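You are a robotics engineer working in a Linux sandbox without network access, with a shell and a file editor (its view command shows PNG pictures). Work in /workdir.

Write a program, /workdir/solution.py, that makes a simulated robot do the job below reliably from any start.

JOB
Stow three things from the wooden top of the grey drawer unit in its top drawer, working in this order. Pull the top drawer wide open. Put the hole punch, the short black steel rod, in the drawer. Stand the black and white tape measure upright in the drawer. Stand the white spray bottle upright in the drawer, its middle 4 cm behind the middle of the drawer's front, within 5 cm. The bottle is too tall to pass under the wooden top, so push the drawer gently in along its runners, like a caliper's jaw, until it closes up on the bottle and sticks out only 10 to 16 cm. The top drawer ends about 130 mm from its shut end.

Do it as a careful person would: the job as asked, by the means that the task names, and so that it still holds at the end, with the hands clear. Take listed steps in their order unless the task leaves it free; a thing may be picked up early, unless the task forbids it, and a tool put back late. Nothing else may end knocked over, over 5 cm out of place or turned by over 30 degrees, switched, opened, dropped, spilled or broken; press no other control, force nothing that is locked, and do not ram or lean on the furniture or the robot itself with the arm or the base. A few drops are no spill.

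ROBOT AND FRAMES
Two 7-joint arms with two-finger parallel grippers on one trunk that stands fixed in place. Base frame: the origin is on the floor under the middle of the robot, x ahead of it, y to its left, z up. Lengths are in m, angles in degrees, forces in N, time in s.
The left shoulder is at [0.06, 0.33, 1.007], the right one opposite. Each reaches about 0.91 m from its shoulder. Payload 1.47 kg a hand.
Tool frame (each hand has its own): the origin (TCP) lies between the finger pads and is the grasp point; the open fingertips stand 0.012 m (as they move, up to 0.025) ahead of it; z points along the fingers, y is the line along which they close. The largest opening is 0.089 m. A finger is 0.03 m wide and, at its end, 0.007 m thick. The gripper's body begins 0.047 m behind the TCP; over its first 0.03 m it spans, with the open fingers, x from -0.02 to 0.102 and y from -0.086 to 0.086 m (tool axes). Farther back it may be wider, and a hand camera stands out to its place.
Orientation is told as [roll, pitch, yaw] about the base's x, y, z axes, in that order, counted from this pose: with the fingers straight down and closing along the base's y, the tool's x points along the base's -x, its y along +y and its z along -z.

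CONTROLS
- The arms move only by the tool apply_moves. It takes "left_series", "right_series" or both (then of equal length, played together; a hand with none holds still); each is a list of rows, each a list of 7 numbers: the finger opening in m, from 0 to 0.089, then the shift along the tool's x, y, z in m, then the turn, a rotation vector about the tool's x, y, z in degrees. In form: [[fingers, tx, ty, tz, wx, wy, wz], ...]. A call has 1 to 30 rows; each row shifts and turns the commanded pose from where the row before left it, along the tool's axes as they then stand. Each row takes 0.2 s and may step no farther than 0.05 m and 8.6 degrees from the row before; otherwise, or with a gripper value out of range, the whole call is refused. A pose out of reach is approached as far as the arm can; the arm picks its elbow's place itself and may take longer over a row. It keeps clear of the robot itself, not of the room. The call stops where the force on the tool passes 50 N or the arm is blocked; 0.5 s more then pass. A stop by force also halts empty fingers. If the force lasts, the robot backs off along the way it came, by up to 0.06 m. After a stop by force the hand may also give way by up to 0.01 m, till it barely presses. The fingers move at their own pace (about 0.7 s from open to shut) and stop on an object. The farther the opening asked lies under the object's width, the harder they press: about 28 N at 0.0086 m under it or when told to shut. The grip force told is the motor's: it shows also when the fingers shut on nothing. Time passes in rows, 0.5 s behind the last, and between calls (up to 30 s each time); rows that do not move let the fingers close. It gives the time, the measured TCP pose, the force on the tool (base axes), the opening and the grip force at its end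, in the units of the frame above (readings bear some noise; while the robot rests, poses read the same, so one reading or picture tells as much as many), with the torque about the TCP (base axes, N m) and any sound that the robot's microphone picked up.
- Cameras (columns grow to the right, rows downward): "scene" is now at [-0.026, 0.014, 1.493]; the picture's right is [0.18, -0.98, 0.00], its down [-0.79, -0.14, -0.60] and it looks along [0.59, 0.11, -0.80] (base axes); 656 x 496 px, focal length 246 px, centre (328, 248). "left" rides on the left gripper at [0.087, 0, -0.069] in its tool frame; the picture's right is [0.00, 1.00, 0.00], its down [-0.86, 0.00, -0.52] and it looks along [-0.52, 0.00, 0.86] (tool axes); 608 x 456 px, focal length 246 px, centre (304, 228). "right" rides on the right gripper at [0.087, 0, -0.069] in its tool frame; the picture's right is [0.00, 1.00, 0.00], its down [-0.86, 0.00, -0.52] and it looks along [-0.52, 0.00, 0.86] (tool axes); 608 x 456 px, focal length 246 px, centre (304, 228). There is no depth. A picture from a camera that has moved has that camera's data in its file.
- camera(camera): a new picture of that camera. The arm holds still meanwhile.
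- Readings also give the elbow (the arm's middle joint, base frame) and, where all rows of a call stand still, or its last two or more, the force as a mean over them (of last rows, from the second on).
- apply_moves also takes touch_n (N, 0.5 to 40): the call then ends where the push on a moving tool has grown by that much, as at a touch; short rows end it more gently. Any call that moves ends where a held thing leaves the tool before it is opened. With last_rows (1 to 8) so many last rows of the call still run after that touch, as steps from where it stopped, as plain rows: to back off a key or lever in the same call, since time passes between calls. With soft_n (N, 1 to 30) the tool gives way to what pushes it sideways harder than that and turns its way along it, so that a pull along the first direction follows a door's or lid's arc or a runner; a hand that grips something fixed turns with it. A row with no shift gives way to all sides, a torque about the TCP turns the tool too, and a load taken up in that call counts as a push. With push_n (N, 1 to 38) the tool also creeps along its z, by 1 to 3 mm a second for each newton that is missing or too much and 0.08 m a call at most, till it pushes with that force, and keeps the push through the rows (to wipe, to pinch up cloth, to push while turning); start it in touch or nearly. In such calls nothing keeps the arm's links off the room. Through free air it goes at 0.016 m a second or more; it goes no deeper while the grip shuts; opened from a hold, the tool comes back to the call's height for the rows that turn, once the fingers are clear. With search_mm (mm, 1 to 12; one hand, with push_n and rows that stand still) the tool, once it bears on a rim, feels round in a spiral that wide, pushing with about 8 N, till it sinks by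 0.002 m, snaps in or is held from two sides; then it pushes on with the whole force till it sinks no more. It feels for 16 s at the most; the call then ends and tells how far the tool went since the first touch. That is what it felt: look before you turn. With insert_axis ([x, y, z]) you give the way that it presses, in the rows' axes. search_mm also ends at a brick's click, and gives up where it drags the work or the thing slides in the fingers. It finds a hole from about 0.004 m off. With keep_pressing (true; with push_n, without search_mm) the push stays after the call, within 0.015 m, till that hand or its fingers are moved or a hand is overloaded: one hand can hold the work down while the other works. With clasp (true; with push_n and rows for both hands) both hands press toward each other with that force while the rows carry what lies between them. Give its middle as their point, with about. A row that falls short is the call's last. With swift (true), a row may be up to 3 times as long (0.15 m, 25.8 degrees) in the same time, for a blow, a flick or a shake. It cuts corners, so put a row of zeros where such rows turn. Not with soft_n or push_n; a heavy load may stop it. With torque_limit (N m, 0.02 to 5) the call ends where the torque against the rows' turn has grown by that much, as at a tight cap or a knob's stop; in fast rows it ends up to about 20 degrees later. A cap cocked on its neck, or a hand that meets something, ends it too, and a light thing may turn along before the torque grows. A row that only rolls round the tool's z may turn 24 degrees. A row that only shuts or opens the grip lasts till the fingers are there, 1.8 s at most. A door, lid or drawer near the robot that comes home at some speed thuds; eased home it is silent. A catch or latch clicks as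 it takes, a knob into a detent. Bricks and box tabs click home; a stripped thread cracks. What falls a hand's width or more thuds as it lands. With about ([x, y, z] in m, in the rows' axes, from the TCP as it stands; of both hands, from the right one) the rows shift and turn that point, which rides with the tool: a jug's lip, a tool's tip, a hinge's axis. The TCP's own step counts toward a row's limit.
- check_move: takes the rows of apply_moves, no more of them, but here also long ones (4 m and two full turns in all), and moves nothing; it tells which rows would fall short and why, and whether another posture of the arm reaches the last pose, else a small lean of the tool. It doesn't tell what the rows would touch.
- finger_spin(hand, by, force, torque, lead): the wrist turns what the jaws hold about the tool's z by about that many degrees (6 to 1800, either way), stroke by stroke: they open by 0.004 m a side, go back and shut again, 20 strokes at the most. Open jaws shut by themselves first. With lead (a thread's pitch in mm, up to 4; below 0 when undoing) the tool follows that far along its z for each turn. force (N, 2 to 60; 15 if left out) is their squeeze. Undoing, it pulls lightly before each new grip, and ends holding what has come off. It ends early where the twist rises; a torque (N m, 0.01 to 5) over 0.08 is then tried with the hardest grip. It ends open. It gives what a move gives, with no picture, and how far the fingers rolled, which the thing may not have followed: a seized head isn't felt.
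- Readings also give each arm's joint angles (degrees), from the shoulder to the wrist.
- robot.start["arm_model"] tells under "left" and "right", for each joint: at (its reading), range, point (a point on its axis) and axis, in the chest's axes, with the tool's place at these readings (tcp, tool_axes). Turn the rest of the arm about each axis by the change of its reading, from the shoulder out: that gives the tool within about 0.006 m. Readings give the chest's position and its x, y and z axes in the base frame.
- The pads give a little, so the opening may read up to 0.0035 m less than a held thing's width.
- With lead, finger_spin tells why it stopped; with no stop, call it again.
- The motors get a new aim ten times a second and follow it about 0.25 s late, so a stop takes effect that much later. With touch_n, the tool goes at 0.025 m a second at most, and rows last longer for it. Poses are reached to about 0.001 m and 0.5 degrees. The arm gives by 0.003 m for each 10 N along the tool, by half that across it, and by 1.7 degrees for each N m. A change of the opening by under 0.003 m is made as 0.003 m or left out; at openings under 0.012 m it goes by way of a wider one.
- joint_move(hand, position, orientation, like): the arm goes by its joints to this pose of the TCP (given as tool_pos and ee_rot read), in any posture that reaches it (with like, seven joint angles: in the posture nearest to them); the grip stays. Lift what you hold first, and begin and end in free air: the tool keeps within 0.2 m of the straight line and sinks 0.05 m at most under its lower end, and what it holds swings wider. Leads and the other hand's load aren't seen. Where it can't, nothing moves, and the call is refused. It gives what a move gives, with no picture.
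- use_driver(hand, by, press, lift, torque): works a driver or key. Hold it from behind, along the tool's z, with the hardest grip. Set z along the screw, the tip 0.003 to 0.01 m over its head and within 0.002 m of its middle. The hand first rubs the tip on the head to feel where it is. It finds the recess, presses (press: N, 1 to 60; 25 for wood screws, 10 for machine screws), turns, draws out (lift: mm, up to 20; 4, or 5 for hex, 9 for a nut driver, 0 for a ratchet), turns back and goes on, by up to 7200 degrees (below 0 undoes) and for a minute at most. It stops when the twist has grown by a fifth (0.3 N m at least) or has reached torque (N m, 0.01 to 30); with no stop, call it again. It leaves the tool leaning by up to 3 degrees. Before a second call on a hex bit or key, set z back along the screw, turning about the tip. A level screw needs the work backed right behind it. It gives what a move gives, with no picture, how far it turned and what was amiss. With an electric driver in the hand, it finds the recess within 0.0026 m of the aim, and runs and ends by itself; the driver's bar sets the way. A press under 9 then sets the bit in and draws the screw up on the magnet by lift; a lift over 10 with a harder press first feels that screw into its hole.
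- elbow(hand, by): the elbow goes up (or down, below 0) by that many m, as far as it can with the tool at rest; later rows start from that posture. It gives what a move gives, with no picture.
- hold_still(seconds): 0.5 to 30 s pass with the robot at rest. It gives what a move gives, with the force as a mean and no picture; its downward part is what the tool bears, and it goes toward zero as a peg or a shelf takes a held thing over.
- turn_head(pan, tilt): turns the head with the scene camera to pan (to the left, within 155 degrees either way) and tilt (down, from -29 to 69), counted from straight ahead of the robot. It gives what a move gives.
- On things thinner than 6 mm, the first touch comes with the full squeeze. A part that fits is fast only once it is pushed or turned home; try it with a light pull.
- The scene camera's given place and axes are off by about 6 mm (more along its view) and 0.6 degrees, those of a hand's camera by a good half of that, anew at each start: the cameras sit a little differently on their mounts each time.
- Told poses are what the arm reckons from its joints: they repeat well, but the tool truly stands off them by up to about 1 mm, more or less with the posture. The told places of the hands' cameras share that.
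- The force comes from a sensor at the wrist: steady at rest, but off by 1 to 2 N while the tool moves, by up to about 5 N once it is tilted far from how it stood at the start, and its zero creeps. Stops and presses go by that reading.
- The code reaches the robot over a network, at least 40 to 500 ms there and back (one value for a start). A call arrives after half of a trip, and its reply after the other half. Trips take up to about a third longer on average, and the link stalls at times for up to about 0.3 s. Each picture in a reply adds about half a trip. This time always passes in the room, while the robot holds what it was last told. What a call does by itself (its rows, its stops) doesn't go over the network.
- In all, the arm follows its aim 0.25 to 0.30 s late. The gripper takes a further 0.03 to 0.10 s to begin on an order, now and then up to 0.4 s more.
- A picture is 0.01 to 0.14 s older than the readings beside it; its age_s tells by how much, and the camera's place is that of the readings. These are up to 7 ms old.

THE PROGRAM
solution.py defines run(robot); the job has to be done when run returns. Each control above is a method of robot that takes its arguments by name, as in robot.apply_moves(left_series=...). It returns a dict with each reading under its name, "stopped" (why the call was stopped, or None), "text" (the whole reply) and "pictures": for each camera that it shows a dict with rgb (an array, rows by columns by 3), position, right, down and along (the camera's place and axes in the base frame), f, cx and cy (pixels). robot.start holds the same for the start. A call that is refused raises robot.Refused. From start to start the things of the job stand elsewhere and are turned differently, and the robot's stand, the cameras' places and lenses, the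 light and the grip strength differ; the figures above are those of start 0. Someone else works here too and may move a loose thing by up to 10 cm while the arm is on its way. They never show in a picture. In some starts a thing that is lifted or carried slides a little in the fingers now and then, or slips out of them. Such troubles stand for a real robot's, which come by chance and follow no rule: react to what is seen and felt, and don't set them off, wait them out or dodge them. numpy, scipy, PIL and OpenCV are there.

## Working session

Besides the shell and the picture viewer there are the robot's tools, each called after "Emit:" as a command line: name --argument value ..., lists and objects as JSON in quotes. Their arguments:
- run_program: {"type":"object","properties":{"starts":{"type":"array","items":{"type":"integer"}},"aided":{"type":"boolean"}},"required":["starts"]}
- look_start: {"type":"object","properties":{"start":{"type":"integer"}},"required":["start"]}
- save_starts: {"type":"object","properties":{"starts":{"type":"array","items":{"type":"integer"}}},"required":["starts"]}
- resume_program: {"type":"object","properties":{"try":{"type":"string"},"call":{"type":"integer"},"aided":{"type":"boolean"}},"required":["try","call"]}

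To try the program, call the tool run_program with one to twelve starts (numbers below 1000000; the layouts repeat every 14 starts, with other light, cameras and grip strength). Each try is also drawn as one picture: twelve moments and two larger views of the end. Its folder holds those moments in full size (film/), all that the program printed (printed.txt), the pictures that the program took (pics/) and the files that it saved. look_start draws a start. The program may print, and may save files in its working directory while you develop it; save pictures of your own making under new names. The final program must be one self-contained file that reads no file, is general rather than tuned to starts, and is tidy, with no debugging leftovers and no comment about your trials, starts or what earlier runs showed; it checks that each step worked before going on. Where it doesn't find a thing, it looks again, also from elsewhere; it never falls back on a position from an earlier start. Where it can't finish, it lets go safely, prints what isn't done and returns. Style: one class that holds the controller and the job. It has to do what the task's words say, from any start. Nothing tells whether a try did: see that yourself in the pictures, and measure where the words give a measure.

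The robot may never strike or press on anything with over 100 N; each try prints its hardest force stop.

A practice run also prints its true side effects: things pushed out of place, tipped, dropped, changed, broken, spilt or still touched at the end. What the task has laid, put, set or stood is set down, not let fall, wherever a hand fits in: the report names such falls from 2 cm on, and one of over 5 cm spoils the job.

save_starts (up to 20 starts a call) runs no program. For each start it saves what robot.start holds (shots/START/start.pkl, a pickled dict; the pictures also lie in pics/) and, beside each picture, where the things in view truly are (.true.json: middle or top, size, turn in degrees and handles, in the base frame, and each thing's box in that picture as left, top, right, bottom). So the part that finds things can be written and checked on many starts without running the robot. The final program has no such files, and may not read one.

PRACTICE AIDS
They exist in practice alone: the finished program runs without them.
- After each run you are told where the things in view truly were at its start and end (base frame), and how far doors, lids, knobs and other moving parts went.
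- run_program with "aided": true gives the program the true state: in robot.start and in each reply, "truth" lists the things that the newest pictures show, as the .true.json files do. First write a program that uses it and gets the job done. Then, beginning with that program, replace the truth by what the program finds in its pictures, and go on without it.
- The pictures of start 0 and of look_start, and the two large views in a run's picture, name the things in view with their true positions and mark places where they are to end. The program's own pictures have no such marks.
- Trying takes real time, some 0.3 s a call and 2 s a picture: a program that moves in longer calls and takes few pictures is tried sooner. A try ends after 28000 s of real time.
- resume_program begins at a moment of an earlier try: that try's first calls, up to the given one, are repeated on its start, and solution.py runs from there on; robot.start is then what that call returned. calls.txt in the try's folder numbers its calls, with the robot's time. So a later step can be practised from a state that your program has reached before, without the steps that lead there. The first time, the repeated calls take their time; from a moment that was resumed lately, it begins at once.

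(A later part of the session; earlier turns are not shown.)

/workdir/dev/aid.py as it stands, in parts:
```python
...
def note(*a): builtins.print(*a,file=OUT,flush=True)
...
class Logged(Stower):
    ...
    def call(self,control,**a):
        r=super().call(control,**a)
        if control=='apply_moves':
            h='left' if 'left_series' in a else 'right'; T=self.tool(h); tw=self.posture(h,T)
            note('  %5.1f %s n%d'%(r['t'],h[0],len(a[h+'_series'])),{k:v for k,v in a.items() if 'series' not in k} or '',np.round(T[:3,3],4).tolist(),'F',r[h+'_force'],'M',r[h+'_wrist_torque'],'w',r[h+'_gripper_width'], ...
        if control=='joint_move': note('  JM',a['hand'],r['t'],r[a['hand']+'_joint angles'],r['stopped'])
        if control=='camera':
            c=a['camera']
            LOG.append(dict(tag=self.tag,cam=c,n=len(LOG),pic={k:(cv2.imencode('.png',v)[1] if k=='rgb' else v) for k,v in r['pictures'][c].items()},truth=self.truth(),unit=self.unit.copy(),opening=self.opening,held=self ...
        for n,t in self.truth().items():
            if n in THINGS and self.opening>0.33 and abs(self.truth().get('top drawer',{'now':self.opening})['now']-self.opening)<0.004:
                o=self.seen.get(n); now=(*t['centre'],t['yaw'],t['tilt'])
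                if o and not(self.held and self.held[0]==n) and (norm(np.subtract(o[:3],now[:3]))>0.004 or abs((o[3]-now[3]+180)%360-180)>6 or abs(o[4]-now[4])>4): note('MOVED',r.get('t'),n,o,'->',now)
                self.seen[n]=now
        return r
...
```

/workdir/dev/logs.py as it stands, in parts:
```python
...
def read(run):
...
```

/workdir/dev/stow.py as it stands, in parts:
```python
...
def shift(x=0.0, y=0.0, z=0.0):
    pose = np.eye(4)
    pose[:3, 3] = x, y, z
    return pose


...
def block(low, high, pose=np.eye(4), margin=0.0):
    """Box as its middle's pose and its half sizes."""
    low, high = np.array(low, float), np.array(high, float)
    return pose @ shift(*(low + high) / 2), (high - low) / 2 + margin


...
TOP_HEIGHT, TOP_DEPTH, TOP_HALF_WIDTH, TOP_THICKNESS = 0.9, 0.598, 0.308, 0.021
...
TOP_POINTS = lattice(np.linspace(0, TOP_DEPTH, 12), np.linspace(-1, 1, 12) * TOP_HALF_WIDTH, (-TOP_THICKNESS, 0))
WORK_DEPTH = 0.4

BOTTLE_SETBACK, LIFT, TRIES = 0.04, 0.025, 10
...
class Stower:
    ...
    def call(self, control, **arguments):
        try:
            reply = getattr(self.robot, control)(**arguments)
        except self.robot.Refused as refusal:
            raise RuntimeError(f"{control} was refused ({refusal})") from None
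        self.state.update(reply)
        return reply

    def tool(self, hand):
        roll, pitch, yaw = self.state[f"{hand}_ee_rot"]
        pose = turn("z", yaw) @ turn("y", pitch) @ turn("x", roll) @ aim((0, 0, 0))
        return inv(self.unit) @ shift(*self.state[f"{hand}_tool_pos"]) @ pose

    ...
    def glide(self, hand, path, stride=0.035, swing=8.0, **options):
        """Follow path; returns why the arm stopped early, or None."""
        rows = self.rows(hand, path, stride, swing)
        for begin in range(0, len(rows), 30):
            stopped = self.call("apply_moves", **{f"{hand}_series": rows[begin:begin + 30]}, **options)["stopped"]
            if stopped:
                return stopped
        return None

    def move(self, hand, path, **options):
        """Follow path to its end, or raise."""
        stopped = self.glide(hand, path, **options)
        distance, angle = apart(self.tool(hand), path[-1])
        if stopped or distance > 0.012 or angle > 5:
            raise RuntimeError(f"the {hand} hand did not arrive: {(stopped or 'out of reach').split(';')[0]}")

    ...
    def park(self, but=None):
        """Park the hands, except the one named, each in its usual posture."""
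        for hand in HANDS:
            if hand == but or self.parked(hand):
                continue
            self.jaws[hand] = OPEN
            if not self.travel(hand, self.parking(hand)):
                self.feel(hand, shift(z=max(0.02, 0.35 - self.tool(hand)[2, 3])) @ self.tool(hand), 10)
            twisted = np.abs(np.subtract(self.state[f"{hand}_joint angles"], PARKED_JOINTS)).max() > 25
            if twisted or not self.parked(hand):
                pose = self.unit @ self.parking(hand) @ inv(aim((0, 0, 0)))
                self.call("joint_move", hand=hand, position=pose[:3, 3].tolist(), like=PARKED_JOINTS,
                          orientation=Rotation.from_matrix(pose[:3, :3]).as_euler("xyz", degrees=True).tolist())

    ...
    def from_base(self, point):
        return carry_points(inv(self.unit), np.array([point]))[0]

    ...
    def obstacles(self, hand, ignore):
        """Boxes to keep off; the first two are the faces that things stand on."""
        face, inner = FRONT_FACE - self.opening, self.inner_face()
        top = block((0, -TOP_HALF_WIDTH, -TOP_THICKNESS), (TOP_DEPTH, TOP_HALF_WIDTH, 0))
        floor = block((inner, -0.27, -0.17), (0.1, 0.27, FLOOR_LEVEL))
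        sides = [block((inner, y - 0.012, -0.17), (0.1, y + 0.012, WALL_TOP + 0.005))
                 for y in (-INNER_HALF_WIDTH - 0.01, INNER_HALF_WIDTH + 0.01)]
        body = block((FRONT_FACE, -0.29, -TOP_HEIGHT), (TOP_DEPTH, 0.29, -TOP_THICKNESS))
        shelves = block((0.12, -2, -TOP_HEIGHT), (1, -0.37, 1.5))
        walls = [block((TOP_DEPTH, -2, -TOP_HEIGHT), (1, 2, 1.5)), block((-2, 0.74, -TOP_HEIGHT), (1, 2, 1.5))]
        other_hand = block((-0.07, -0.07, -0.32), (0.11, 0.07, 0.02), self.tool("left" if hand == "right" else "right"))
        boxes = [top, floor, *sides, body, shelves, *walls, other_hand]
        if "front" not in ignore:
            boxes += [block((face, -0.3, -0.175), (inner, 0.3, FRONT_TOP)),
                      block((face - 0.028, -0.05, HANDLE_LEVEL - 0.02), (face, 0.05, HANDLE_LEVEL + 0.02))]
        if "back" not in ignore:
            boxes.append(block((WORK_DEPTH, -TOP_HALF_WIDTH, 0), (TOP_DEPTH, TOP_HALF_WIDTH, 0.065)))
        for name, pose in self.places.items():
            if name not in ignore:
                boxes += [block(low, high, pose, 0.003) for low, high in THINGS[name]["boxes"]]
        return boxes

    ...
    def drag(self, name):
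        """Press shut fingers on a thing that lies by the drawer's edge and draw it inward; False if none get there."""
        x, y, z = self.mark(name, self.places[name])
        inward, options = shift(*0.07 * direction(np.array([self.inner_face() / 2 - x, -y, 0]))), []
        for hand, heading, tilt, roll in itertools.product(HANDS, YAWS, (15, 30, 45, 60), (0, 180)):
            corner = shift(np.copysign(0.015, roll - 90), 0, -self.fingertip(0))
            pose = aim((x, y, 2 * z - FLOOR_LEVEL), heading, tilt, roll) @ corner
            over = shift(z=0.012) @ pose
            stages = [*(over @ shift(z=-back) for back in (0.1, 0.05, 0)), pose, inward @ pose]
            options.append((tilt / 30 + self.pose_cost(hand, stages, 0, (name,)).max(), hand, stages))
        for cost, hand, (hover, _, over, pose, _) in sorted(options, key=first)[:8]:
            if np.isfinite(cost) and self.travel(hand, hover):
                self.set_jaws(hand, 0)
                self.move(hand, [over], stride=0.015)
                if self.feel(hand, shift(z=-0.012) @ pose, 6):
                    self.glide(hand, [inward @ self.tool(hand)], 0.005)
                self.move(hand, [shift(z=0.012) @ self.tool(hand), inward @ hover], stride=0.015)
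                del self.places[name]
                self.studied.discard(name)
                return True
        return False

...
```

```bash
cd /workdir/dev; python - <<'E'
s=open('stow.py').read()
s=s.replace('''        """Follow path; returns why the arm stopped early, or None."""
        rows = self.rows(hand, path, stride, swing)
        for begin in range(0, len(rows), 30):
            stopped = self.call("apply_moves", **{f"{hand}_series": rows[begin:begin + 30]}, **options)["stopped"]
''','''        """Follow path, raising an elbow that swings out toward the wall; returns why the arm stopped, or None."""
        rows, batch = self.rows(hand, path, stride, swing), 30 if options or self.held else 12
        for begin in range(0, len(rows), batch):
            if begin and self.from_base(self.state[f"{hand}_elbow"])[1] > SIDE_WALL - 0.2:
                self.call("elbow", hand=hand, by=0.15)
            stopped = self.call("apply_moves", **{f"{hand}_series": rows[begin:begin + batch]}, **options)["stopped"]
''')
s=s.replace("block((-2, 0.74, -TOP_HEIGHT), (1, 2, 1.5))]","block((-2, SIDE_WALL, -TOP_HEIGHT), (1, 2, 1.5))]")
s=s.replace('''        walls = [block((TOP_DEPTH, -2, -TOP_HEIGHT), (1, 2, 1.5)), block((-2, SIDE_WALL, -TOP_HEIGHT), (1, 2, 1.5))]''','''        walls = [block((x, y, -TOP_HEIGHT), (1, 2, 1.5)) for x, y in ((TOP_DEPTH, -2), (-2, SIDE_WALL))]''')
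s=s.replace("WORK_DEPTH = 0.4\n","WORK_DEPTH, SIDE_WALL = 0.4, 0.74\n")
s=s.replace("PARKED_JOINTS)).max() > 25","PARKED_JOINTS)).max() > 12")
s=s.replace('''                    self.glide(hand, [inward @ self.tool(hand)], 0.005)
                self.move(hand, [shift(z=0.012) @ self.tool(hand), inward @ hover], stride=0.015)''','''                    pressed = shift(z=-0.004) @ self.tool(hand)
                    self.glide(hand, [pressed, inward @ pressed], 0.005)
                self.move(hand, [shift(z=0.012) @ self.tool(hand), inward @ hover], stride=0.015)''')
open('stow.py','w').write(s)
a=open('aid.py').read()
a=a.replace("        if control=='joint_move':","        if control=='elbow': note('  ELBOW',a['hand'],r['t'],r[a['hand']+'_joint angles'],r[a['hand']+'_elbow'],r['stopped'])\n        if control=='joint_move':")
open('aid.py','w').write(a)
E
python mkres.py 022_start8 30 PUNCH; grep -nE " 56[0-9]\.[0-9] s" ../runs/022_start8/calls.txt
```

```text
222:222 560.5 s apply_moves
223:223 561.9 s check_move
224:224 562.3 s check_move
225:225 568.3 s apply_moves
226:226 569.4 s apply_moves
```

Emit:
resume_program --try "022_start8" --call 222 --aided true

```text
start 8: the program ran to its end; ended at 833 s after 146 calls; force stops 0; side effects: none; picture: runs/023_start8/film.png
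truly, at the start (base frame, m): top drawer middle [0.775, -0.1, 0.779], slid to 0.0 (shut 0.0, open 0.475); hole punch middle [0.648, -0.103, 0.901], turned 180.0 degrees; tape measure middle [0.68, -0.246, 0.928], turned 107.0 degrees; spray bottle middle [0.737, -0.039, 1.03], turned 97.0 degrees; spray bottle trigger middle [0.741, -0.075, 1.12], turned to -0.0 degrees (shut 0.0, open 20.0)
truly, at the end (base frame, m): top drawer middle [0.652, -0.1, 0.779], slid to 0.1231 (shut 0.0, open 0.475); tape measure middle [0.656, -0.235, 0.794], turned -1.0 degrees; spray bottle middle [0.513, -0.097, 0.895], turned 90.0 degrees; spray bottle trigger middle [0.513, -0.134, 0.986], turned to -0.0 degrees (shut 0.0, open 20.0)
truly, parts that move: top drawer slides from 0 (shut) to 475 (open) mm: 0 at the start, 0 to 393.8 on the way, 123.1 at the end; spray bottle trigger turns from 0 (shut) to 20 (open) degrees: -0 at the start, -0 to -0 on the way, -0 at the end; second drawer slides from 0 (shut) to 475 (open) mm: 0 at the start, 0 to 0 on the way, 0 at the end; third drawer slides from 0 (shut) to 475 (open) mm: 0 at the start, 0 to 0 on the way, 0 at the end
The job is done.
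```

```bash
cd /workdir; grep -v CHECK runs/023_start8/log.txt | cut -c1-230 | head -40; grep -c ELBOW runs/023_start8/log.txt
```

```text
  569.9 l n12  [-0.2067, 0.3529, 0.2247] F [-0.1, 0.1, 0.3] M [-0.03, 0.01, -0.01] w 0.0857 q [59, -40, -37, 119, -2, 97, 80] st 0.0 
  ELBOW left 571.3 [35.1, -32.0, -23.6, 119.4, 7.1, 98.4, 67.2] [-0.0209, 0.4131, 1.2808] None
  574.4 l n12  [-0.1716, 0.2246, 0.143] F [-0.1, 0.4, 0.4] M [-0.06, -0.01, 0.0] w 0.0857 q [54, -10, -18, 114, -2, 88, 3] st 0.0 
  577.6 l n12  [-0.1365, 0.0962, 0.0626] F [-0.5, -0.3, 0.8] M [0.03, -0.08, -0.02] w 0.0857 q [58, 4, -12, 113, -4, 64, -68] st 0.0 
  580.2 l n9  [-0.1103, -0.0003, 0.0013] F [-1.0, 0.1, 0.1] M [-0.02, -0.12, 0.0] w 0.0857 q [55, 22, -6, 99, 3, 58, -132] st 0.0 
  585.7 l n12  [-0.1451, 0.129, 0.0829] F [-0.7, -0.1, 0.0] M [0.01, -0.11, -0.03] w 0.0857 q [58, 0, -13, 114, -6, 70, -48] st 0.0 
  588.8 l n12  [-0.1794, 0.2572, 0.1649] F [-0.4, 0.2, 0.2] M [-0.04, -0.05, -0.02] w 0.0857 q [51, -15, -20, 114, 0, 92, 20] st 0.0 
  591.9 l n12  [-0.2137, 0.3862, 0.2459] F [-0.8, 0.3, 0.1] M [-0.06, -0.09, 0.03] w 0.0857 q [26, -37, -22, 120, 8, 98, 81] st 0.0 
  594.4 l n9  [-0.2394, 0.4826, 0.3069] F [-1.1, 0.1, -0.1] M [-0.04, -0.14, 0.04] w 0.0857 q [0, -52, -17, 123, 9, 92, 123] st 0.0 
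STUDY 3 tape seen tilt 90L true tilt90 z0.776 centre e[1, -1, -1] y-1.0 True far: tape seen tilt 90L true tilt90 z0.776 centre e[0, 0, -1] cpu 2.2
SURVEY 3 open 0.3940/0.3938 hole @[-0.091, 0.132, -0.135] e[-2, 4, -1] 1° tilt88 up1.0 | tape seen tilt 90L true tilt90 z0.776 centre e[1, -1, -1] | spray@[0.198, 0.061, 0.0] e[0, -6, -1] -1° tilt0 up1.0 ['spra 504', 'tape 86', 'h
PLAN tape measure left z [-0.0, -0.0, -1.0] x [-1.0, -0.03, 0.0] [0.0, 0.0, 0.034] 0.067 skew 0 cpu 1.4
  599.2 l n12  [-0.2047, 0.3534, 0.2205] F [-0.6, 0.5, 0.3] M [-0.08, -0.05, 0.02] w 0.0857 q [34, -31, -23, 119, 7, 98, 66] st 0.0 
  602.3 l n12  [-0.1703, 0.2248, 0.1344] F [-0.6, 0.6, 0.1] M [-0.09, -0.08, -0.01] w 0.0857 q [54, -9, -19, 114, -2, 87, 4] st 0.0 
  605.4 l n12  [-0.1358, 0.0959, 0.048] F [-0.6, -0.1, 0.6] M [0.0, -0.11, -0.01] w 0.0857 q [58, 5, -12, 114, -4, 62, -67] st 0.0 
  608.1 l n9  [-0.1104, -0.0008, -0.0164] F [-0.6, 0.0, 0.2] M [-0.01, -0.09, 0.0] w 0.0857 q [55, 24, -6, 100, 3, 56, -131] st 0.0 
INSPECT 4 tape seen tilt 90L true tilt90 z0.776 centre e[1, -1, -1] sc 29.5 ag 0.81 mv 0 before [1, -1, -1]
  609.8 l n3  [-0.1083, -0.0008, -0.064] F [-0.5, 0.1, -0.1] M [-0.02, -0.08, -0.01] w 0.0857 q [56, 28, -8, 102, 5, 49, -132] st 0.0 
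INSPECT 5 tape seen tilt 90L true tilt90 z0.776 centre e[1, -1, -1] sc 31.0 ag 0.81 mv 1 before [1, -1, -1]
  611.3 l n2  [-0.1094, -0.001, -0.064] F [-0.2, 0.0, 0.1] M [-0.02, -0.02, 0.0] w 0.0857 q [56, 28, -7, 103, 5, 49, -133] st 0.0 
  614.1 l n11 {'touch_n': 3.0} [-0.1086, -0.0009, -0.1144] F [-0.6, 0.2, 0.2] M [-0.03, -0.09, 0.0] w 0.0857 q [55, 33, -6, 104, 5, 42, -134] st 0.0 
INSPECT 6 tape seen tilt 90L true tilt90 z0.776 centre e[1, -1, -1] sc 32.4 ag 0.77 mv 0 before [1, -1, -1]
  616.1 l n2  [-0.1089, -0.0007, -0.1138] F [0.0, -0.5, 2.2] M [0.13, -0.04, -0.01] w 0.0671 q [55, 33, -6, 104, 5, 43, -134] st 0.0 
  617.6 l n4  [-0.1092, -0.0003, -0.0902] F [-0.7, 0.1, -2.5] M [-0.02, -0.12, -0.01] w 0.0671 q [55, 30, -6, 103, 4, 45, -133] st 0.0 
  624.7 l n30  [-0.1515, -0.0004, -0.0908] F [-0.5, -0.1, -2.6] M [-0.01, -0.07, -0.01] w 0.0671 q [84, 31, -34, 109, 24, 46, 6] st 0.0 
  626.6 l n6  [-0.1607, -0.0005, -0.0907] F [-0.9, 0.2, -2.3] M [-0.04, -0.11, -0.01] w 0.0671 q [90, 32, -40, 110, 28, 47, 34] st 0.0 
  628.7 l n8 {'touch_n': 2.5} [-0.1601, -0.0007, -0.1136] F [-0.5, 0.6, -2.2] M [-0.06, -0.07, 0.0] w 0.0671 q [89, 34, -38, 111, 30, 44, 33] st 0.0 stopped in row 7 (left hand): TOUCH
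  630.0 l n2  [-0.1601, -0.0009, -0.1136] F [-0.6, 0.2, 0.1] M [-0.04, -0.08, -0.01] w 0.0844 q [89, 34, -38, 111, 30, 44, 33] st 0.0 
  632.2 l n8  [-0.1607, -0.0004, -0.0133] F [-0.8, 0.3, 0.1] M [-0.05, -0.11, 0.0] w 0.0844 q [93, 24, -44, 108, 20, 55, 39] st 0.0 
  635.7 l n12  [-0.2139, 0.321, 0.1997] F [-1.1, 0.0, 0.5] M [0.0, -0.14, 0.04] w 0.0877 q [62, -55, -32, 134, -12, 82, 130] st 0.0 
  ELBOW left 637.3 [21.0, -42.4, -8.7, 134.5, 12.3, 82.7, 103.2] [-0.086, 0.395, 1.258] None
  639.3 l n6  [-0.24, 0.4812, 0.3062] F [-0.9, 0.0, 0.5] M [-0.01, -0.09, 0.02] w 0.0877 q [0, -53, -17, 123, 9, 91, 124] st 0.0 
  647.6 l n12  [-0.2188, 0.3524, 0.2251] F [-0.3, 0.6, 0.1] M [-0.1, -0.02, 0.01] w 0.0877 q [36, -34, -23, 120, 6, 98, 68] st 0.0 
  650.7 l n12  [-0.1983, 0.2242, 0.1443] F [-0.5, -0.2, 0.2] M [0.01, -0.06, -0.01] w 0.0877 q [59, -15, -20, 118, -3, 89, 7] st 0.0 
  653.8 l n12  [-0.1771, 0.0941, 0.0628] F [-0.3, 0.2, 0.2] M [-0.05, -0.04, -0.01] w 0.0877 q [67, 0, -16, 119, -5, 64, -63] st 0.0 
  656.3 l n9  [-0.1605, -0.0014, 0.0019] F [-0.4, 0.2, 0.1] M [-0.03, -0.07, -0.01] w 0.0877 q [66, 17, -13, 107, 5, 55, -130] st 0.0 
  661.9 l n12  [-0.1827, 0.1275, 0.0829] F [-0.5, 0.0, -0.3] M [0.01, -0.08, -0.03] w 0.0877 q [66, -5, -17, 120, -7, 69, -43] st 0.0 
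  665.0 l n12  [-0.2041, 0.2568, 0.1638] F [-0.7, 0.5, -0.3] M [-0.09, -0.07, 0.0] w 0.0877 q [55, -19, -22, 118, -1, 92, 23] st 0.0 
  668.1 l n12  [-0.2249, 0.3858, 0.2448] F [-0.4, 0.3, 0.1] M [-0.05, -0.04, 0.01] w 0.0877 q [29, -40, -23, 122, 6, 98, 84] st 0.0 
  670.6 l n9  [-0.2408, 0.4823, 0.3055] F [-0.5, 0.2, -0.1] M [-0.05, -0.07, 0.0] w 0.0877 q [2, -54, -18, 124, 8, 91, 125] st 0.0 
2
```

```bash
cd /workdir/dev; grep -E "PLAN|STUDY" ../runs/023_start8/log.txt | cut -c1-170; python mkres.py 021_start3 -1 PUNCH,TAPE; sed -n 150,160p ../runs/021_start3/calls.txt; sed -n 141,150p ../runs/021_start5/calls.txt;  sed -n 181,190p ../runs/021_start6/calls.txt; sed -n 195,204p ../runs/021_start2/calls.txt
```

```text
STUDY 3 tape seen tilt 90L true tilt90 z0.776 centre e[1, -1, -1] y-1.0 True far: tape seen tilt 90L true tilt90 z0.776 centre e[0, 0, -1] cpu 2.2
PLAN tape measure left z [-0.0, -0.0, -1.0] x [-1.0, -0.03, 0.0] [0.0, 0.0, 0.034] 0.067 skew 0 cpu 1.4
STUDY 10 tape seen tilt 90L true tilt90 z0.776 centre e[-1, -4, -1] y1.0 True far: tape seen tilt 90L true tilt90 z0.776 centre e[-1, 0, -1] cpu 2.3
PLAN tape measure right z [-0.02, 0.77, -0.64] x [-0.02, 0.64, 0.77] [0.0, 0.0, 0.03] 0.072 skew 0 cpu 1.6
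STUDY 17 tape @[-0.155, -0.132, -0.135] e[-5, 0, -2] 1° tilt1 up1.0 y0.0 True far: tape @[-0.15, -0.13, -0.135] e[0, 2, -2] 1° tilt1 up1.0 cpu 2.5
PLAN spray bottle left z [0.34, -0.69, -0.64] x [-0.28, 0.58, -0.77] [0.011, 0.004, 0.257] 0.027 skew 20 cpu 1.2
150 294.3 s hold_still
151 295.8 s apply_moves
152 297.1 s apply_moves
153 299.4 s apply_moves
154 299.8 s check_move
155 306.5 s apply_moves
156 308.4 s apply_moves
157 308.6 s camera
158 308.9 s camera
159 309.2 s camera
160 314.5 s check_move
141 283.7 s hold_still
142 285.1 s apply_moves
143 286.5 s apply_moves
144 288.1 s apply_moves
145 289.5 s apply_moves
146 292.0 s apply_moves
147 292.4 s check_move
148 299.2 s apply_moves
149 301.2 s apply_moves
150 302.9 s joint_move
181 336.7 s hold_still
182 338.2 s apply_moves
183 339.5 s apply_moves
184 341.8 s apply_moves
185 342.1 s check_move
186 348.8 s apply_moves
187 350.6 s apply_moves
188 350.8 s camera
189 351.0 s camera
190 351.3 s camera
195 344.9 s hold_still
196 346.1 s apply_moves
197 347.4 s apply_moves
198 349.6 s apply_moves
199 352.0 s apply_moves
200 353.4 s apply_moves
201 355.6 s apply_moves
202 355.9 s check_move
203 360.7 s apply_moves
204 360.8 s camera
```

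Emit:
resume_program --try "021_start3" --call 156 --aided true

```text
start 3: the program ran to its end; ended at 512 s after 127 calls; force stops 0; side effects: none; picture: runs/024_start3/film.png
truly, at the start (base frame, m): top drawer middle [0.725, -0.05, 0.779], slid to 0.0 (shut 0.0, open 0.475); hole punch middle [0.598, -0.053, 0.901], turned 180.0 degrees; tape measure middle [0.819, -0.09, 0.928], turned 170.0 degrees; spray bottle middle [0.638, 0.154, 1.03], turned -84.0 degrees; spray bottle trigger middle [0.634, 0.191, 1.12], turned to -0.0 degrees (shut 0.0, open 20.0)
truly, at the end (base frame, m): top drawer middle [0.602, -0.05, 0.779], slid to 0.1232 (shut 0.0, open 0.475); spray bottle middle [0.463, -0.058, 0.895], turned -90.0 degrees; spray bottle trigger middle [0.463, -0.022, 0.986], turned to -0.0 degrees (shut 0.0, open 20.0)
truly, parts that move: top drawer slides from 0 (shut) to 475 (open) mm: 0 at the start, 0 to 347.3 on the way, 123.2 at the end; spray bottle trigger turns from 0 (shut) to 20 (open) degrees: -0 at the start, -0 to -0 on the way, -0 at the end; second drawer slides from 0 (shut) to 475 (open) mm: 0 at the start, 0 to 0 on the way, 0 at the end; third drawer slides from 0 (shut) to 475 (open) mm: 0 at the start, 0 to 0 on the way, 0 at the end
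Trouble: the right hand did not arrive: stopped in row 7 (right hand): the held thing left the tool.
The job is done.
```

```bash
cd /workdir/dev; grep -v CHECK ../runs/024_start3/log.txt | cut -c1-230 | head -60; python mkres.py 021_start6 -1 PUNCH,TAPE
```

```text
  317.6 l n12  [-0.163, 0.3495, 0.2246] F [0.7, 0.4, -0.4] M [-0.05, 0.11, -0.02] w 0.0876 q [13, -23, -17, 113, 13, 109, 45] st 0.0 
  320.7 l n12  [-0.1373, 0.2661, 0.1431] F [0.4, 0.4, 0.1] M [-0.04, 0.03, 0.02] w 0.0876 q [33, -7, -4, 113, -8, 103, -15] st 0.0 
  323.8 l n12  [-0.0934, 0.1195, 0.0012] F [0.3, 0.0, 0.0] M [0.01, 0.03, 0.01] w 0.0876 q [46, 13, 2, 111, -20, 78, -33] st 0.0 
  329.5 l n12  [-0.139, 0.2655, 0.1428] F [0.1, 0.1, -0.2] M [0.01, 0.02, 0.0] w 0.0876 q [34, -8, -4, 113, -8, 103, -15] st 0.0 
  332.8 l n12  [-0.1658, 0.3491, 0.2236] F [0.6, 0.3, -0.5] M [-0.05, 0.1, -0.03] w 0.0876 q [14, -24, -18, 115, 13, 108, 46] st 0.0 
  336.0 l n12  [-0.191, 0.4316, 0.3047] F [0.6, -0.2, 0.3] M [0.03, 0.08, -0.05] w 0.0876 q [-19, -49, -9, 123, 19, 95, 112] st 0.0 
  JM left 337.2 [-2.6, -52.2, -16.3, 123.6, 10.9, 92.4, 122.5] None
STUDY 3 tape @[-0.093, 0.182, -0.135] e[2, 3, -1] -0° tilt1 up1.0 y0.0 True far: tape @[-0.094, 0.179, -0.135] e[1, 0, -1] 2° tilt1 up1.0 cpu 2.4
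SURVEY 3 open 0.3456/0.3473 hole @[-0.091, -0.134, -0.135] e[0, -1, 0] 5° tilt88 up1.0 | tape @[-0.093, 0.182, -0.135] e[2, 3, -1] -0° tilt1 up1.0 | spray lean 90 tilt91 centre e[-3, 1, 0] ['spra 166', 'tape 71', 'hole 26'] cpu 6.
RAISE ('right', [0.0, -1.0, -0.0], array([-60.  ,   0.12,   0.  ,   0.  ])) lean 90.0
  343.7 r n12  [-0.1932, -0.0845, 0.1018] F [-0.1, -0.3, 0.1] M [0.05, -0.01, -0.01] w 0.0476 q [62, -36, -24, 141, -5, 72, 89] st 0.0 
  345.6 r n6  [-0.1941, 0.037, 0.0008] F [0.0, -0.3, 0.0] M [0.06, 0.01, 0.01] w 0.0476 q [77, -9, -23, 139, -5, 50, 57] st 0.0 
INSPECT 6 spray lean 89 tilt91 centre e[-3, 2, 2] sc 135.8 ag 0.75 mv 1 before [-3, 1, 0]
  348.2 r n3  [-0.1933, 0.038, -0.0466] F [-0.2, -0.6, 0.2] M [0.09, -0.02, 0.0] w 0.0476 q [76, -3, -23, 142, -1, 41, 53] st 0.0 
INSPECT 9 spray lean 89 tilt91 centre e[-3, 2, 2] sc 133.1 ag 0.75 mv 0 before [-3, 2, 2]
  350.7 r n2  [-0.1946, 0.0379, -0.0462] F [0.2, -0.4, 0.0] M [0.07, 0.03, 0.0] w 0.0476 q [76, -3, -23, 142, -1, 41, 54] st 0.0 
  353.6 r n11 {'touch_n': 3.0} [-0.194, 0.0378, -0.097] F [0.2, -0.3, 0.0] M [0.04, 0.04, -0.01] w 0.0476 q [75, 4, -22, 144, 4, 32, 49] st 0.0 
INSPECT 12 spray lean 89 tilt91 centre e[-3, 2, 2] sc 90.6 ag 0.68 mv 0 before [-3, 2, 2]
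  356.5 r n2  [-0.1941, 0.0377, -0.0968] F [-0.3, -0.1, 0.6] M [0.04, 0.03, -0.01] w 0.0345 q [75, 4, -22, 144, 4, 32, 49] st 0.0 
  358.3 r n30  [-0.1976, 0.0452, -0.0471] F [-0.5, -0.8, 0.5] M [0.11, -0.08, -0.03] w 0.0 q [71, 5, -23, 131, 17, 56, 38] st 0.0 stopped in row 7 (right hand): the held thing left the tool
Trouble: the right hand did not arrive: stopped in row 7 (right hand): the held thing left the tool.
  359.6 r n2  [-0.1974, 0.045, -0.0475] F [-0.2, -0.8, -0.1] M [0.11, -0.02, -0.04] w 0.0179 q [71, 5, -23, 131, 17, 56, 38] st 0.0 
  361.8 r n7  [-0.1797, 0.0447, 0.0511] F [0.3, -0.7, 0.2] M [0.11, 0.04, -0.04] w 0.0179 q [68, -1, -23, 121, 12, 72, 42] st 0.0 
  365.2 r n12  [-0.1866, -0.2033, 0.2201] F [0.3, -0.2, -0.3] M [0.05, 0.06, 0.02] w 0.0876 q [33, -52, -22, 134, 5, 87, 109] st 0.0 
  367.1 r n6  [-0.1901, -0.3277, 0.305] F [0.2, -0.4, 0.0] M [0.05, 0.03, 0.03] w 0.0876 q [13, -56, -22, 123, 2, 91, 133] st 0.0 
  JM right 368.3 [-2.3, -51.9, -16.5, 123.3, 10.9, 92.6, 122.7] None
SURVEY 15 open 0.3456/0.3473 hole @[-0.091, -0.134, -0.135] e[0, -1, 0] 5° tilt88 up1.0 | tape @[-0.093, 0.182, -0.135] e[2, 3, -1] -0° tilt1 up1.0 | spray lean 90 tilt91 centre e[-4, -1, 0] ['spra 151', 'tape 71', 'hole 26'] cpu 
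RAISE ('right', [0.0, -1.0, -0.0], array([-60.  ,   0.06,   0.08,   0.  ])) lean 90.0
  379.6 r n12  [-0.1999, -0.0826, 0.1026] F [0.2, -0.8, 0.5] M [0.12, 0.03, -0.01] w 0.0476 q [32, -33, 0, 142, 10, 73, 75] st 0.0 
  381.5 r n6  [-0.2045, 0.0399, 0.0006] F [-0.1, -0.3, -0.1] M [0.05, -0.01, 0.0] w 0.0476 q [43, -9, 11, 139, 2, 50, 54] st 0.0 
INSPECT 18 spray lean 90 tilt91 centre e[-4, 1, 0] sc 122.5 ag 0.67 mv 6 before [-4, -1, 0]
  384.0 r n3  [-0.2047, 0.0387, -0.0496] F [-0.1, -0.6, -0.3] M [0.09, -0.01, 0.0] w 0.0476 q [42, -4, 11, 143, 1, 40, 53] st 0.0 
INSPECT 21 spray lean 90 tilt91 centre e[-4, 1, 0] sc 118.0 ag 0.70 mv 0 before [-4, 1, 0]
  386.3 r n2  [-0.2048, 0.0401, -0.048] F [0.0, -0.7, 0.2] M [0.11, 0.01, 0.0] w 0.0476 q [42, -4, 11, 143, 1, 40, 53] st 0.0 
  389.2 r n11 {'touch_n': 3.0} [-0.2043, 0.0404, -0.0985] F [0.1, -0.5, 0.2] M [0.07, 0.02, 0.0] w 0.0476 q [42, 3, 12, 145, -1, 31, 55] st 0.0 
INSPECT 24 spray lean 90 tilt91 centre e[-4, 1, 0] sc 85.0 ag 0.66 mv 0 before [-4, 1, 0]
  392.1 r n2  [-0.2044, 0.0403, -0.0984] F [0.0, -0.7, 0.6] M [0.09, 0.02, -0.02] w 0.0336 q [42, 3, 12, 145, -1, 31, 55] st 0.0 
  399.0 r n30  [-0.137, 0.0768, 0.0572] F [0.7, -0.9, -6.5] M [0.1, 0.1, -0.05] w 0.0308 q [21, 23, 2, 105, 51, 97, 42] st 0.0 
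  402.3 r n13  [-0.1288, 0.0345, 0.0751] F [-0.2, -0.7, -8.1] M [-0.09, -0.03, -0.04] w 0.0308 q [11, 17, 0, 128, 74, 100, 33] st 0.1 
LOAD 27 spray@[-0.136, 0.051, -0.116] e[-1, 6, 1] -4° tilt4 up1.0 seen tilt 4.0 sc 80.7 ag 0.83 mv 12 nominal [4, -3, 7] -4° tilt4 up1.0
  405.0 r n2  [-0.1291, 0.0346, 0.0749] F [-0.3, -0.8, -7.9] M [-0.07, -0.02, -0.06] w 0.0308 q [12, 14, 0, 128, 73, 97, 34] st 0.0 
  406.8 r n7 {'touch_n': 2.5} [-0.1285, 0.0351, 0.0576] F [-0.3, -0.2, -5.3] M [-0.05, 0.07, -0.05] w 0.0308 q [12, 17, 0, 128, 72, 97, 32] st 0.0 stopped in row 6 (right hand): TOUCH
  408.1 r n2  [-0.1289, 0.0343, 0.0579] F [0.0, -0.5, 0.1] M [0.0, 0.01, -0.02] w 0.0483 q [11, 17, 0, 128, 72, 97, 32] st 0.0 
  410.5 r n8  [-0.0994, -0.0175, 0.1021] F [0.2, -0.5, 0.0] M [0.0, 0.0, 0.01] w 0.0483 q [6, 15, -3, 123, 67, 105, 37] st 0.0 
  414.1 r n12  [-0.1602, -0.284, 0.298] F [0.0, -0.4, -0.1] M [0.05, 0.01, 0.02] w 0.0883 q [-20, -40, -13, 125, 38, 100, 85] st 0.0 
  416.0 r n6  [-0.1896, -0.3265, 0.3056] F [0.3, -0.4, 0.0] M [0.05, 0.04, 0.03] w 0.0883 q [-31, -47, -4, 122, 24, 99, 105] st 0.0 
  JM right 417.5 [-2.2, -52.0, -16.7, 123.4, 10.9, 92.6, 122.7] None
SURVEY 30 open 0.3456/0.3473 hole @[-0.091, -0.134, -0.135] e[0, -1, 0] 5° tilt88 up1.0 | tape @[-0.093, 0.182, -0.135] e[2, 3, -1] -0° tilt1 up1.0 | spray@[-0.134, 0.039, -0.135] e[0, -3, 0] -4° tilt0 up1.0 ['spra 174', 'tape 39'
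PLAN spray bottle left z [-0.0, 0.01, -1.0] x [-0.87, -0.5, 0.0] [0.0, 0.0, 0.255] 0.027 skew 0 cpu 2.1
  428.3 l n12  [-0.1713, 0.3011, 0.2769] F [0.5, 0.7, 0.0] M [-0.09, 0.08, 0.0] w 0.0715 q [35, -28, -20, 108, 6, 108, 59] st 0.0 
  431.4 l n12  [-0.1519, 0.1687, 0.248] F [0.2, 0.8, 0.0] M [-0.11, 0.02, -0.01] w 0.0715 q [58, -15, -15, 101, -5, 102, -12] st 0.0 
  434.5 l n12  [-0.1329, 0.0365, 0.2205] F [0.4, 0.2, 0.2] M [-0.02, 0.07, -0.01] w 0.0715 q [66, -3, -16, 96, -1, 87, -99] st 0.0 
INSPECT 33 spray@[-0.128, 0.045, -0.135] e[6, 3, 0] 2° tilt0 up1.0 sc 81.7 ag 0.70 mv 8 before [0, -3, 0] -4° tilt0 up1.0
  437.2 l n3  [-0.1263, 0.0438, 0.169] F [0.4, 0.3, 0.3] M [-0.04, 0.06, 0.0] w 0.0715 q [65, -4, -16, 105, -1, 79, -94] st 0.0 
INSPECT 36 spray@[-0.126, 0.048, -0.135] e[8, 6, 0] 2° tilt0 up1.0 sc 109.5 ag 0.75 mv 4 before [6, 3, 0] 2° tilt0 up1.0
  439.5 l n2  [-0.1239, 0.0465, 0.1707] F [0.3, 0.1, 0.1] M [-0.01, 0.04, -0.01] w 0.0715 q [64, -4, -16, 105, -1, 79, -95] st 0.0 
  442.4 l n11 {'touch_n': 3.0} [-0.1248, 0.0466, 0.1199] F [0.4, 0.3, 0.1] M [-0.03, 0.06, 0.0] w 0.0715 q [64, -4, -16, 113, -1, 70, -95] st 0.0 
INSPECT 39 spray@[-0.128, 0.048, -0.135] e[6, 6, 0] 1° tilt0 up1.0 sc 125.9 ag 0.81 mv 2 before [8, 6, 0] 2° tilt0 up1.0
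  445.2 l n2  [-0.1248, 0.0465, 0.1202] F [0.6, -0.2, 0.1] M [-0.02, 0.06, 0.0] w 0.0239 q [64, -4, -16, 113, -1, 70, -95] st 0.0 
  446.7 l n4  [-0.1248, 0.0462, 0.1453] F [0.3, 0.1, -7.6] M [0.01, -0.02, -0.01] w 0.0239 q [64, -4, -15, 110, -1, 75, -94] st 0.0 
```

Emit:
resume_program --try "021_start6" --call 187 --aided true

```text
start 6: the program ran to its end; ended at 607 s after 158 calls; force stops 0; side effects: spray was dropped, not set down; spray bottle was let fall 12 cm into its place; picture: runs/025_start6/film.png
truly, at the start (base frame, m): top drawer middle [0.775, -0.05, 0.779], slid to 0.0 (shut 0.0, open 0.475); hole punch middle [0.648, -0.053, 0.901], turned 180.0 degrees; tape measure middle [0.77, -0.068, 0.928], turned 19.0 degrees; spray bottle middle [0.677, 0.182, 1.03], turned 158.0 degrees
truly, at the end (base frame, m): top drawer middle [0.651, -0.05, 0.779], slid to 0.1239 (shut 0.0, open 0.475); spray bottle middle [0.513, -0.06, 0.895], turned 89.0 degrees; spray bottle trigger middle [0.512, -0.097, 0.986], turned to -0.0 degrees (shut 0.0, open 20.0)
truly, parts that move: top drawer slides from 0 (shut) to 475 (open) mm: 0 at the start, 0 to 395.4 on the way, 123.9 at the end; second drawer slides from 0 (shut) to 475 (open) mm: 0 at the start, 0 to 0 on the way, 0 at the end; third drawer slides from 0 (shut) to 475 (open) mm: 0 at the start, 0 to 0 on the way, 0 at the end; spray bottle trigger turns from 0 (shut) to 20 (open) degrees: -0 at the start, -0 to -0 on the way, -0 at the end
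Trouble: the fingers met the spray bottle.
Trouble: the spray bottle is not where it was seen before.
Trouble: the right hand did not arrive: stopped in row 21 (right hand): the held thing left the tool.
The job is done.
```

```bash
cd /workdir/dev; grep -v CHECK ../runs/025_start6/log.txt | cut -c1-230 | head -40; python mkres.py 021_start5 -1 PUNCH,TAPE
```

```text
  358.8 l n12  [-0.1981, 0.3362, 0.2257] F [0.2, -0.5, -0.2] M [0.05, 0.03, -0.02] w 0.0876 q [7, -19, -11, 112, 15, 108, 44] st 0.0 
  361.9 l n12  [-0.156, 0.2395, 0.1442] F [0.3, -0.5, -0.5] M [0.09, 0.05, -0.01] w 0.0876 q [26, 0, 3, 104, -7, 104, -15] st 0.0 
  364.9 l n12  [-0.0843, 0.0705, 0.0028] F [0.3, -0.6, -0.7] M [0.12, 0.04, 0.03] w 0.0876 q [39, 28, 9, 91, -23, 85, -33] st 0.0 
  370.0 l n12  [-0.1567, 0.2413, 0.1436] F [0.8, -0.9, -0.7] M [0.15, 0.13, 0.0] w 0.0876 q [26, 0, 2, 105, -7, 103, -15] st 0.0 
  373.1 l n12  [-0.1984, 0.3382, 0.2232] F [0.0, -0.4, -0.5] M [0.03, 0.03, -0.02] w 0.0876 q [6, -19, -11, 112, 16, 108, 44] st 0.0 
  376.1 l n12  [-0.2389, 0.4345, 0.3043] F [0.0, -0.7, -0.4] M [0.06, -0.02, 0.02] w 0.0876 q [-23, -47, -8, 122, 21, 96, 109] st 0.0 
  JM left 377.4 [-2.5, -52.0, -16.6, 123.5, 10.9, 92.5, 122.3] None
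STUDY 3 tape @[-0.091, 0.134, -0.135] e[-3, 2, -1] -3° tilt1 up1.0 y0.0 True far: tape @[-0.085, 0.131, -0.135] e[3, -1, -1] -2° tilt1 up1.0 cpu 1.9
SURVEY 3 open 0.3957/0.3954 hole @[-0.239, 0.074, -0.135] e[-150, 206, 0] -74° tilt88 up1.0 BAD | tape @[-0.091, 0.134, -0.135] e[-3, 2, -1] -3° tilt1 up1.0 | spray lean 90 tilt91 centre e[4, -7, 0] ['spra 66', 'tape 60', 'hole 27
RAISE ('left', [0.34, -0.94, -0.0], array([0.  , 0.18, 0.  , 0.  ])) lean 90.0
  383.4 l n12  [-0.2019, 0.3196, 0.2225] F [0.2, -0.8, 0.0] M [0.11, 0.03, -0.02] w 0.0476 q [29, -35, -22, 123, 8, 93, 66] st 0.0 
  386.4 l n12  [-0.1632, 0.206, 0.1395] F [0.2, -0.6, 0.1] M [0.09, 0.02, -0.03] w 0.0476 q [52, -12, -27, 116, 5, 88, 0] st 0.0 
  389.7 l n12  [-0.1249, 0.0927, 0.0566] F [0.3, -0.6, -0.7] M [0.1, 0.07, -0.01] w 0.0476 q [60, 13, -23, 101, 6, 83, -71] st 0.0 
  392.1 l n9  [-0.0965, 0.0076, -0.0039] F [0.1, -0.7, -0.8] M [0.13, 0.02, -0.01] w 0.0476 q [58, 31, -13, 85, -2, 80, -118] st 0.0 
INSPECT 6 spray lean 90 tilt91 centre e[1, -1, 0] sc 55.1 ag 0.66 mv 14 before [4, -7, 0]
  394.4 l n3  [-0.1054, 0.0286, -0.0535] F [0.2, -0.7, -0.3] M [0.11, 0.04, 0.01] w 0.0476 q [58, 30, -12, 95, -4, 71, -119] st 0.0 
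INSPECT 9 spray lean 90 tilt91 centre e[-3, 5, 0] sc 33.7 ag 0.69 mv 13 before [1, -1, 0]
  396.5 l n2  [-0.1082, 0.0308, -0.0524] F [0.3, -0.8, -0.6] M [0.15, 0.05, 0.01] w 0.0476 q [58, 29, -12, 97, -5, 70, -121] st 0.0 
  399.1 l n11 {'touch_n': 3.0} [-0.1099, 0.0425, -0.0849] F [0.2, -0.6, -0.5] M [0.12, 0.03, 0.0] w 0.0476 q [57, 30, -11, 101, -5, 65, -121] st 0.0 stopped in row 10 (left hand): TOUCH
Trouble: the fingers met the spray bottle.
  400.3 l n2  [-0.1098, 0.0424, -0.0849] F [0.2, -0.6, -0.5] M [0.11, 0.04, 0.01] w 0.0656 q [57, 30, -11, 101, -5, 65, -121] st 0.0 
  402.6 l n8  [-0.1063, 0.0227, 0.012] F [0.3, -0.6, -0.7] M [0.12, 0.06, 0.01] w 0.0656 q [57, 26, -10, 91, -6, 79, -121] st 0.0 
  406.0 l n12  [-0.1422, 0.132, 0.0896] F [0.4, -0.7, -1.3] M [0.13, 0.11, -0.03] w 0.0876 q [53, 4, -19, 107, 3, 85, -56] st 0.0 
  409.0 l n12  [-0.1777, 0.2411, 0.1671] F [0.3, -0.9, -0.9] M [0.11, 0.09, -0.04] w 0.0876 q [45, -19, -24, 118, 5, 91, 14] st 0.0 
  412.1 l n12  [-0.2125, 0.3504, 0.2451] F [0.3, -0.9, -0.4] M [0.09, 0.04, -0.03] w 0.0876 q [20, -39, -20, 123, 9, 95, 78] st 0.0 
  414.6 l n9  [-0.2398, 0.433, 0.3039] F [0.1, -0.8, -0.3] M [0.09, -0.01, 0.02] w 0.0876 q [-4, -51, -15, 123, 12, 92, 120] st 0.0 
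SURVEY 12 open 0.3957/0.3954 hole @[-0.087, -0.129, -0.135] e[2, 3, 0] 3° tilt88 up1.0 | tape @[-0.091, 0.134, -0.135] e[-3, 2, -1] -3° tilt1 up1.0 | spray lean 90 tilt91 centre e[5, -1, 0] ['spra 62', 'tape 57', 'hole 26'] cpu 3.
RAISE ('left', [0.0, -1.0, -0.0], array([30.  ,  0.18,  0.  ,  0.  ])) lean 90.0
  425.3 l n12  [-0.2041, 0.3307, 0.2231] F [0.5, -0.5, -0.6] M [0.03, 0.08, -0.03] w 0.0476 q [27, -30, -22, 118, 7, 99, 63] st 0.0 
  428.4 l n12  [-0.168, 0.2289, 0.1413] F [0.5, -0.7, -0.5] M [0.11, 0.08, -0.01] w 0.0476 q [47, -14, -19, 118, -3, 89, 3] st 0.0 
  431.4 l n12  [-0.1326, 0.1265, 0.0603] F [0.3, -0.7, -0.9] M [0.12, 0.05, 0.01] w 0.0476 q [56, -4, -16, 123, -7, 63, -64] st 0.0 
  434.1 l n9  [-0.1051, 0.0503, -0.001] F [0.6, -0.9, -0.6] M [0.14, 0.09, 0.0] w 0.0476 q [58, 11, -18, 116, 4, 53, -129] st 0.0 
INSPECT 15 spray lean 90 tilt91 centre e[3, -1, 0] sc 63.9 ag 0.77 mv 4 before [5, -1, 0]
  436.3 l n3  [-0.1073, 0.0491, -0.0487] F [0.6, -0.6, -0.7] M [0.09, 0.08, 0.0] w 0.0476 q [57, 15, -16, 119, 6, 45, -129] st 0.0 
INSPECT 18 spray lean 90 tilt91 centre e[3, -1, 0] sc 52.8 ag 0.78 mv 0 before [3, -1, 0]
  438.4 l n2  [-0.1071, 0.0503, -0.0488] F [0.4, -0.7, -0.7] M [0.1, 0.06, 0.0] w 0.0476 q [57, 15, -16, 119, 6, 45, -129] st 0.0 
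  441.2 l n11 {'touch_n': 3.0} [-0.1067, 0.0501, -0.0997] F [0.5, -0.7, -0.6] M [0.12, 0.07, 0.01] w 0.0476 q [56, 21, -14, 121, 7, 38, -130] st 0.0 
INSPECT 21 spray lean 90 tilt91 centre e[1, -1, 0] sc 7.6 ag 0.31 mv 4 before [3, -1, 0]
Trouble: the spray bottle is not where it was seen before.
  443.9 l n2  [-0.1066, 0.0502, -0.0994] F [0.6, -0.6, -0.6] M [0.1, 0.09, 0.0] w 0.0656 q [56, 21, -14, 121, 7, 38, -130] st 0.0 
```

Emit:
resume_program --try "021_start5" --call 150 --aided true

```text
start 5: the program ran to its end; ended at 480 s after 102 calls; force stops 0; side effects: none; picture: runs/026_start5/film.png
truly, at the start (base frame, m): top drawer middle [0.725, -0.05, 0.779], slid to 0.0 (shut 0.0, open 0.475); hole punch middle [0.598, -0.053, 0.901], turned 180.0 degrees; tape measure middle [0.739, -0.13, 0.928], turned 1.0 degrees; spray bottle middle [0.634, 0.178, 1.03], turned 66.0 degrees; spray bottle trigger middle [0.619, 0.144, 1.12], turned to -0.0 degrees (shut 0.0, open 20.0)
truly, at the end (base frame, m): top drawer middle [0.602, -0.05, 0.779], slid to 0.1229 (shut 0.0, open 0.475); spray bottle middle [0.463, -0.05, 0.895], turned -91.0 degrees
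truly, parts that move: top drawer slides from 0 (shut) to 475 (open) mm: 0 at the start, 0 to 353.3 on the way, 122.9 at the end; spray bottle trigger turns from 0 (shut) to 20 (open) degrees: -0 at the start, -0 to -0 on the way, -0 at the end; second drawer slides from 0 (shut) to 475 (open) mm: 0 at the start, 0 to 0 on the way, 0 at the end; third drawer slides from 0 (shut) to 475 (open) mm: 0 at the start, 0 to 0 on the way, 0 at the end
The job is done.
```

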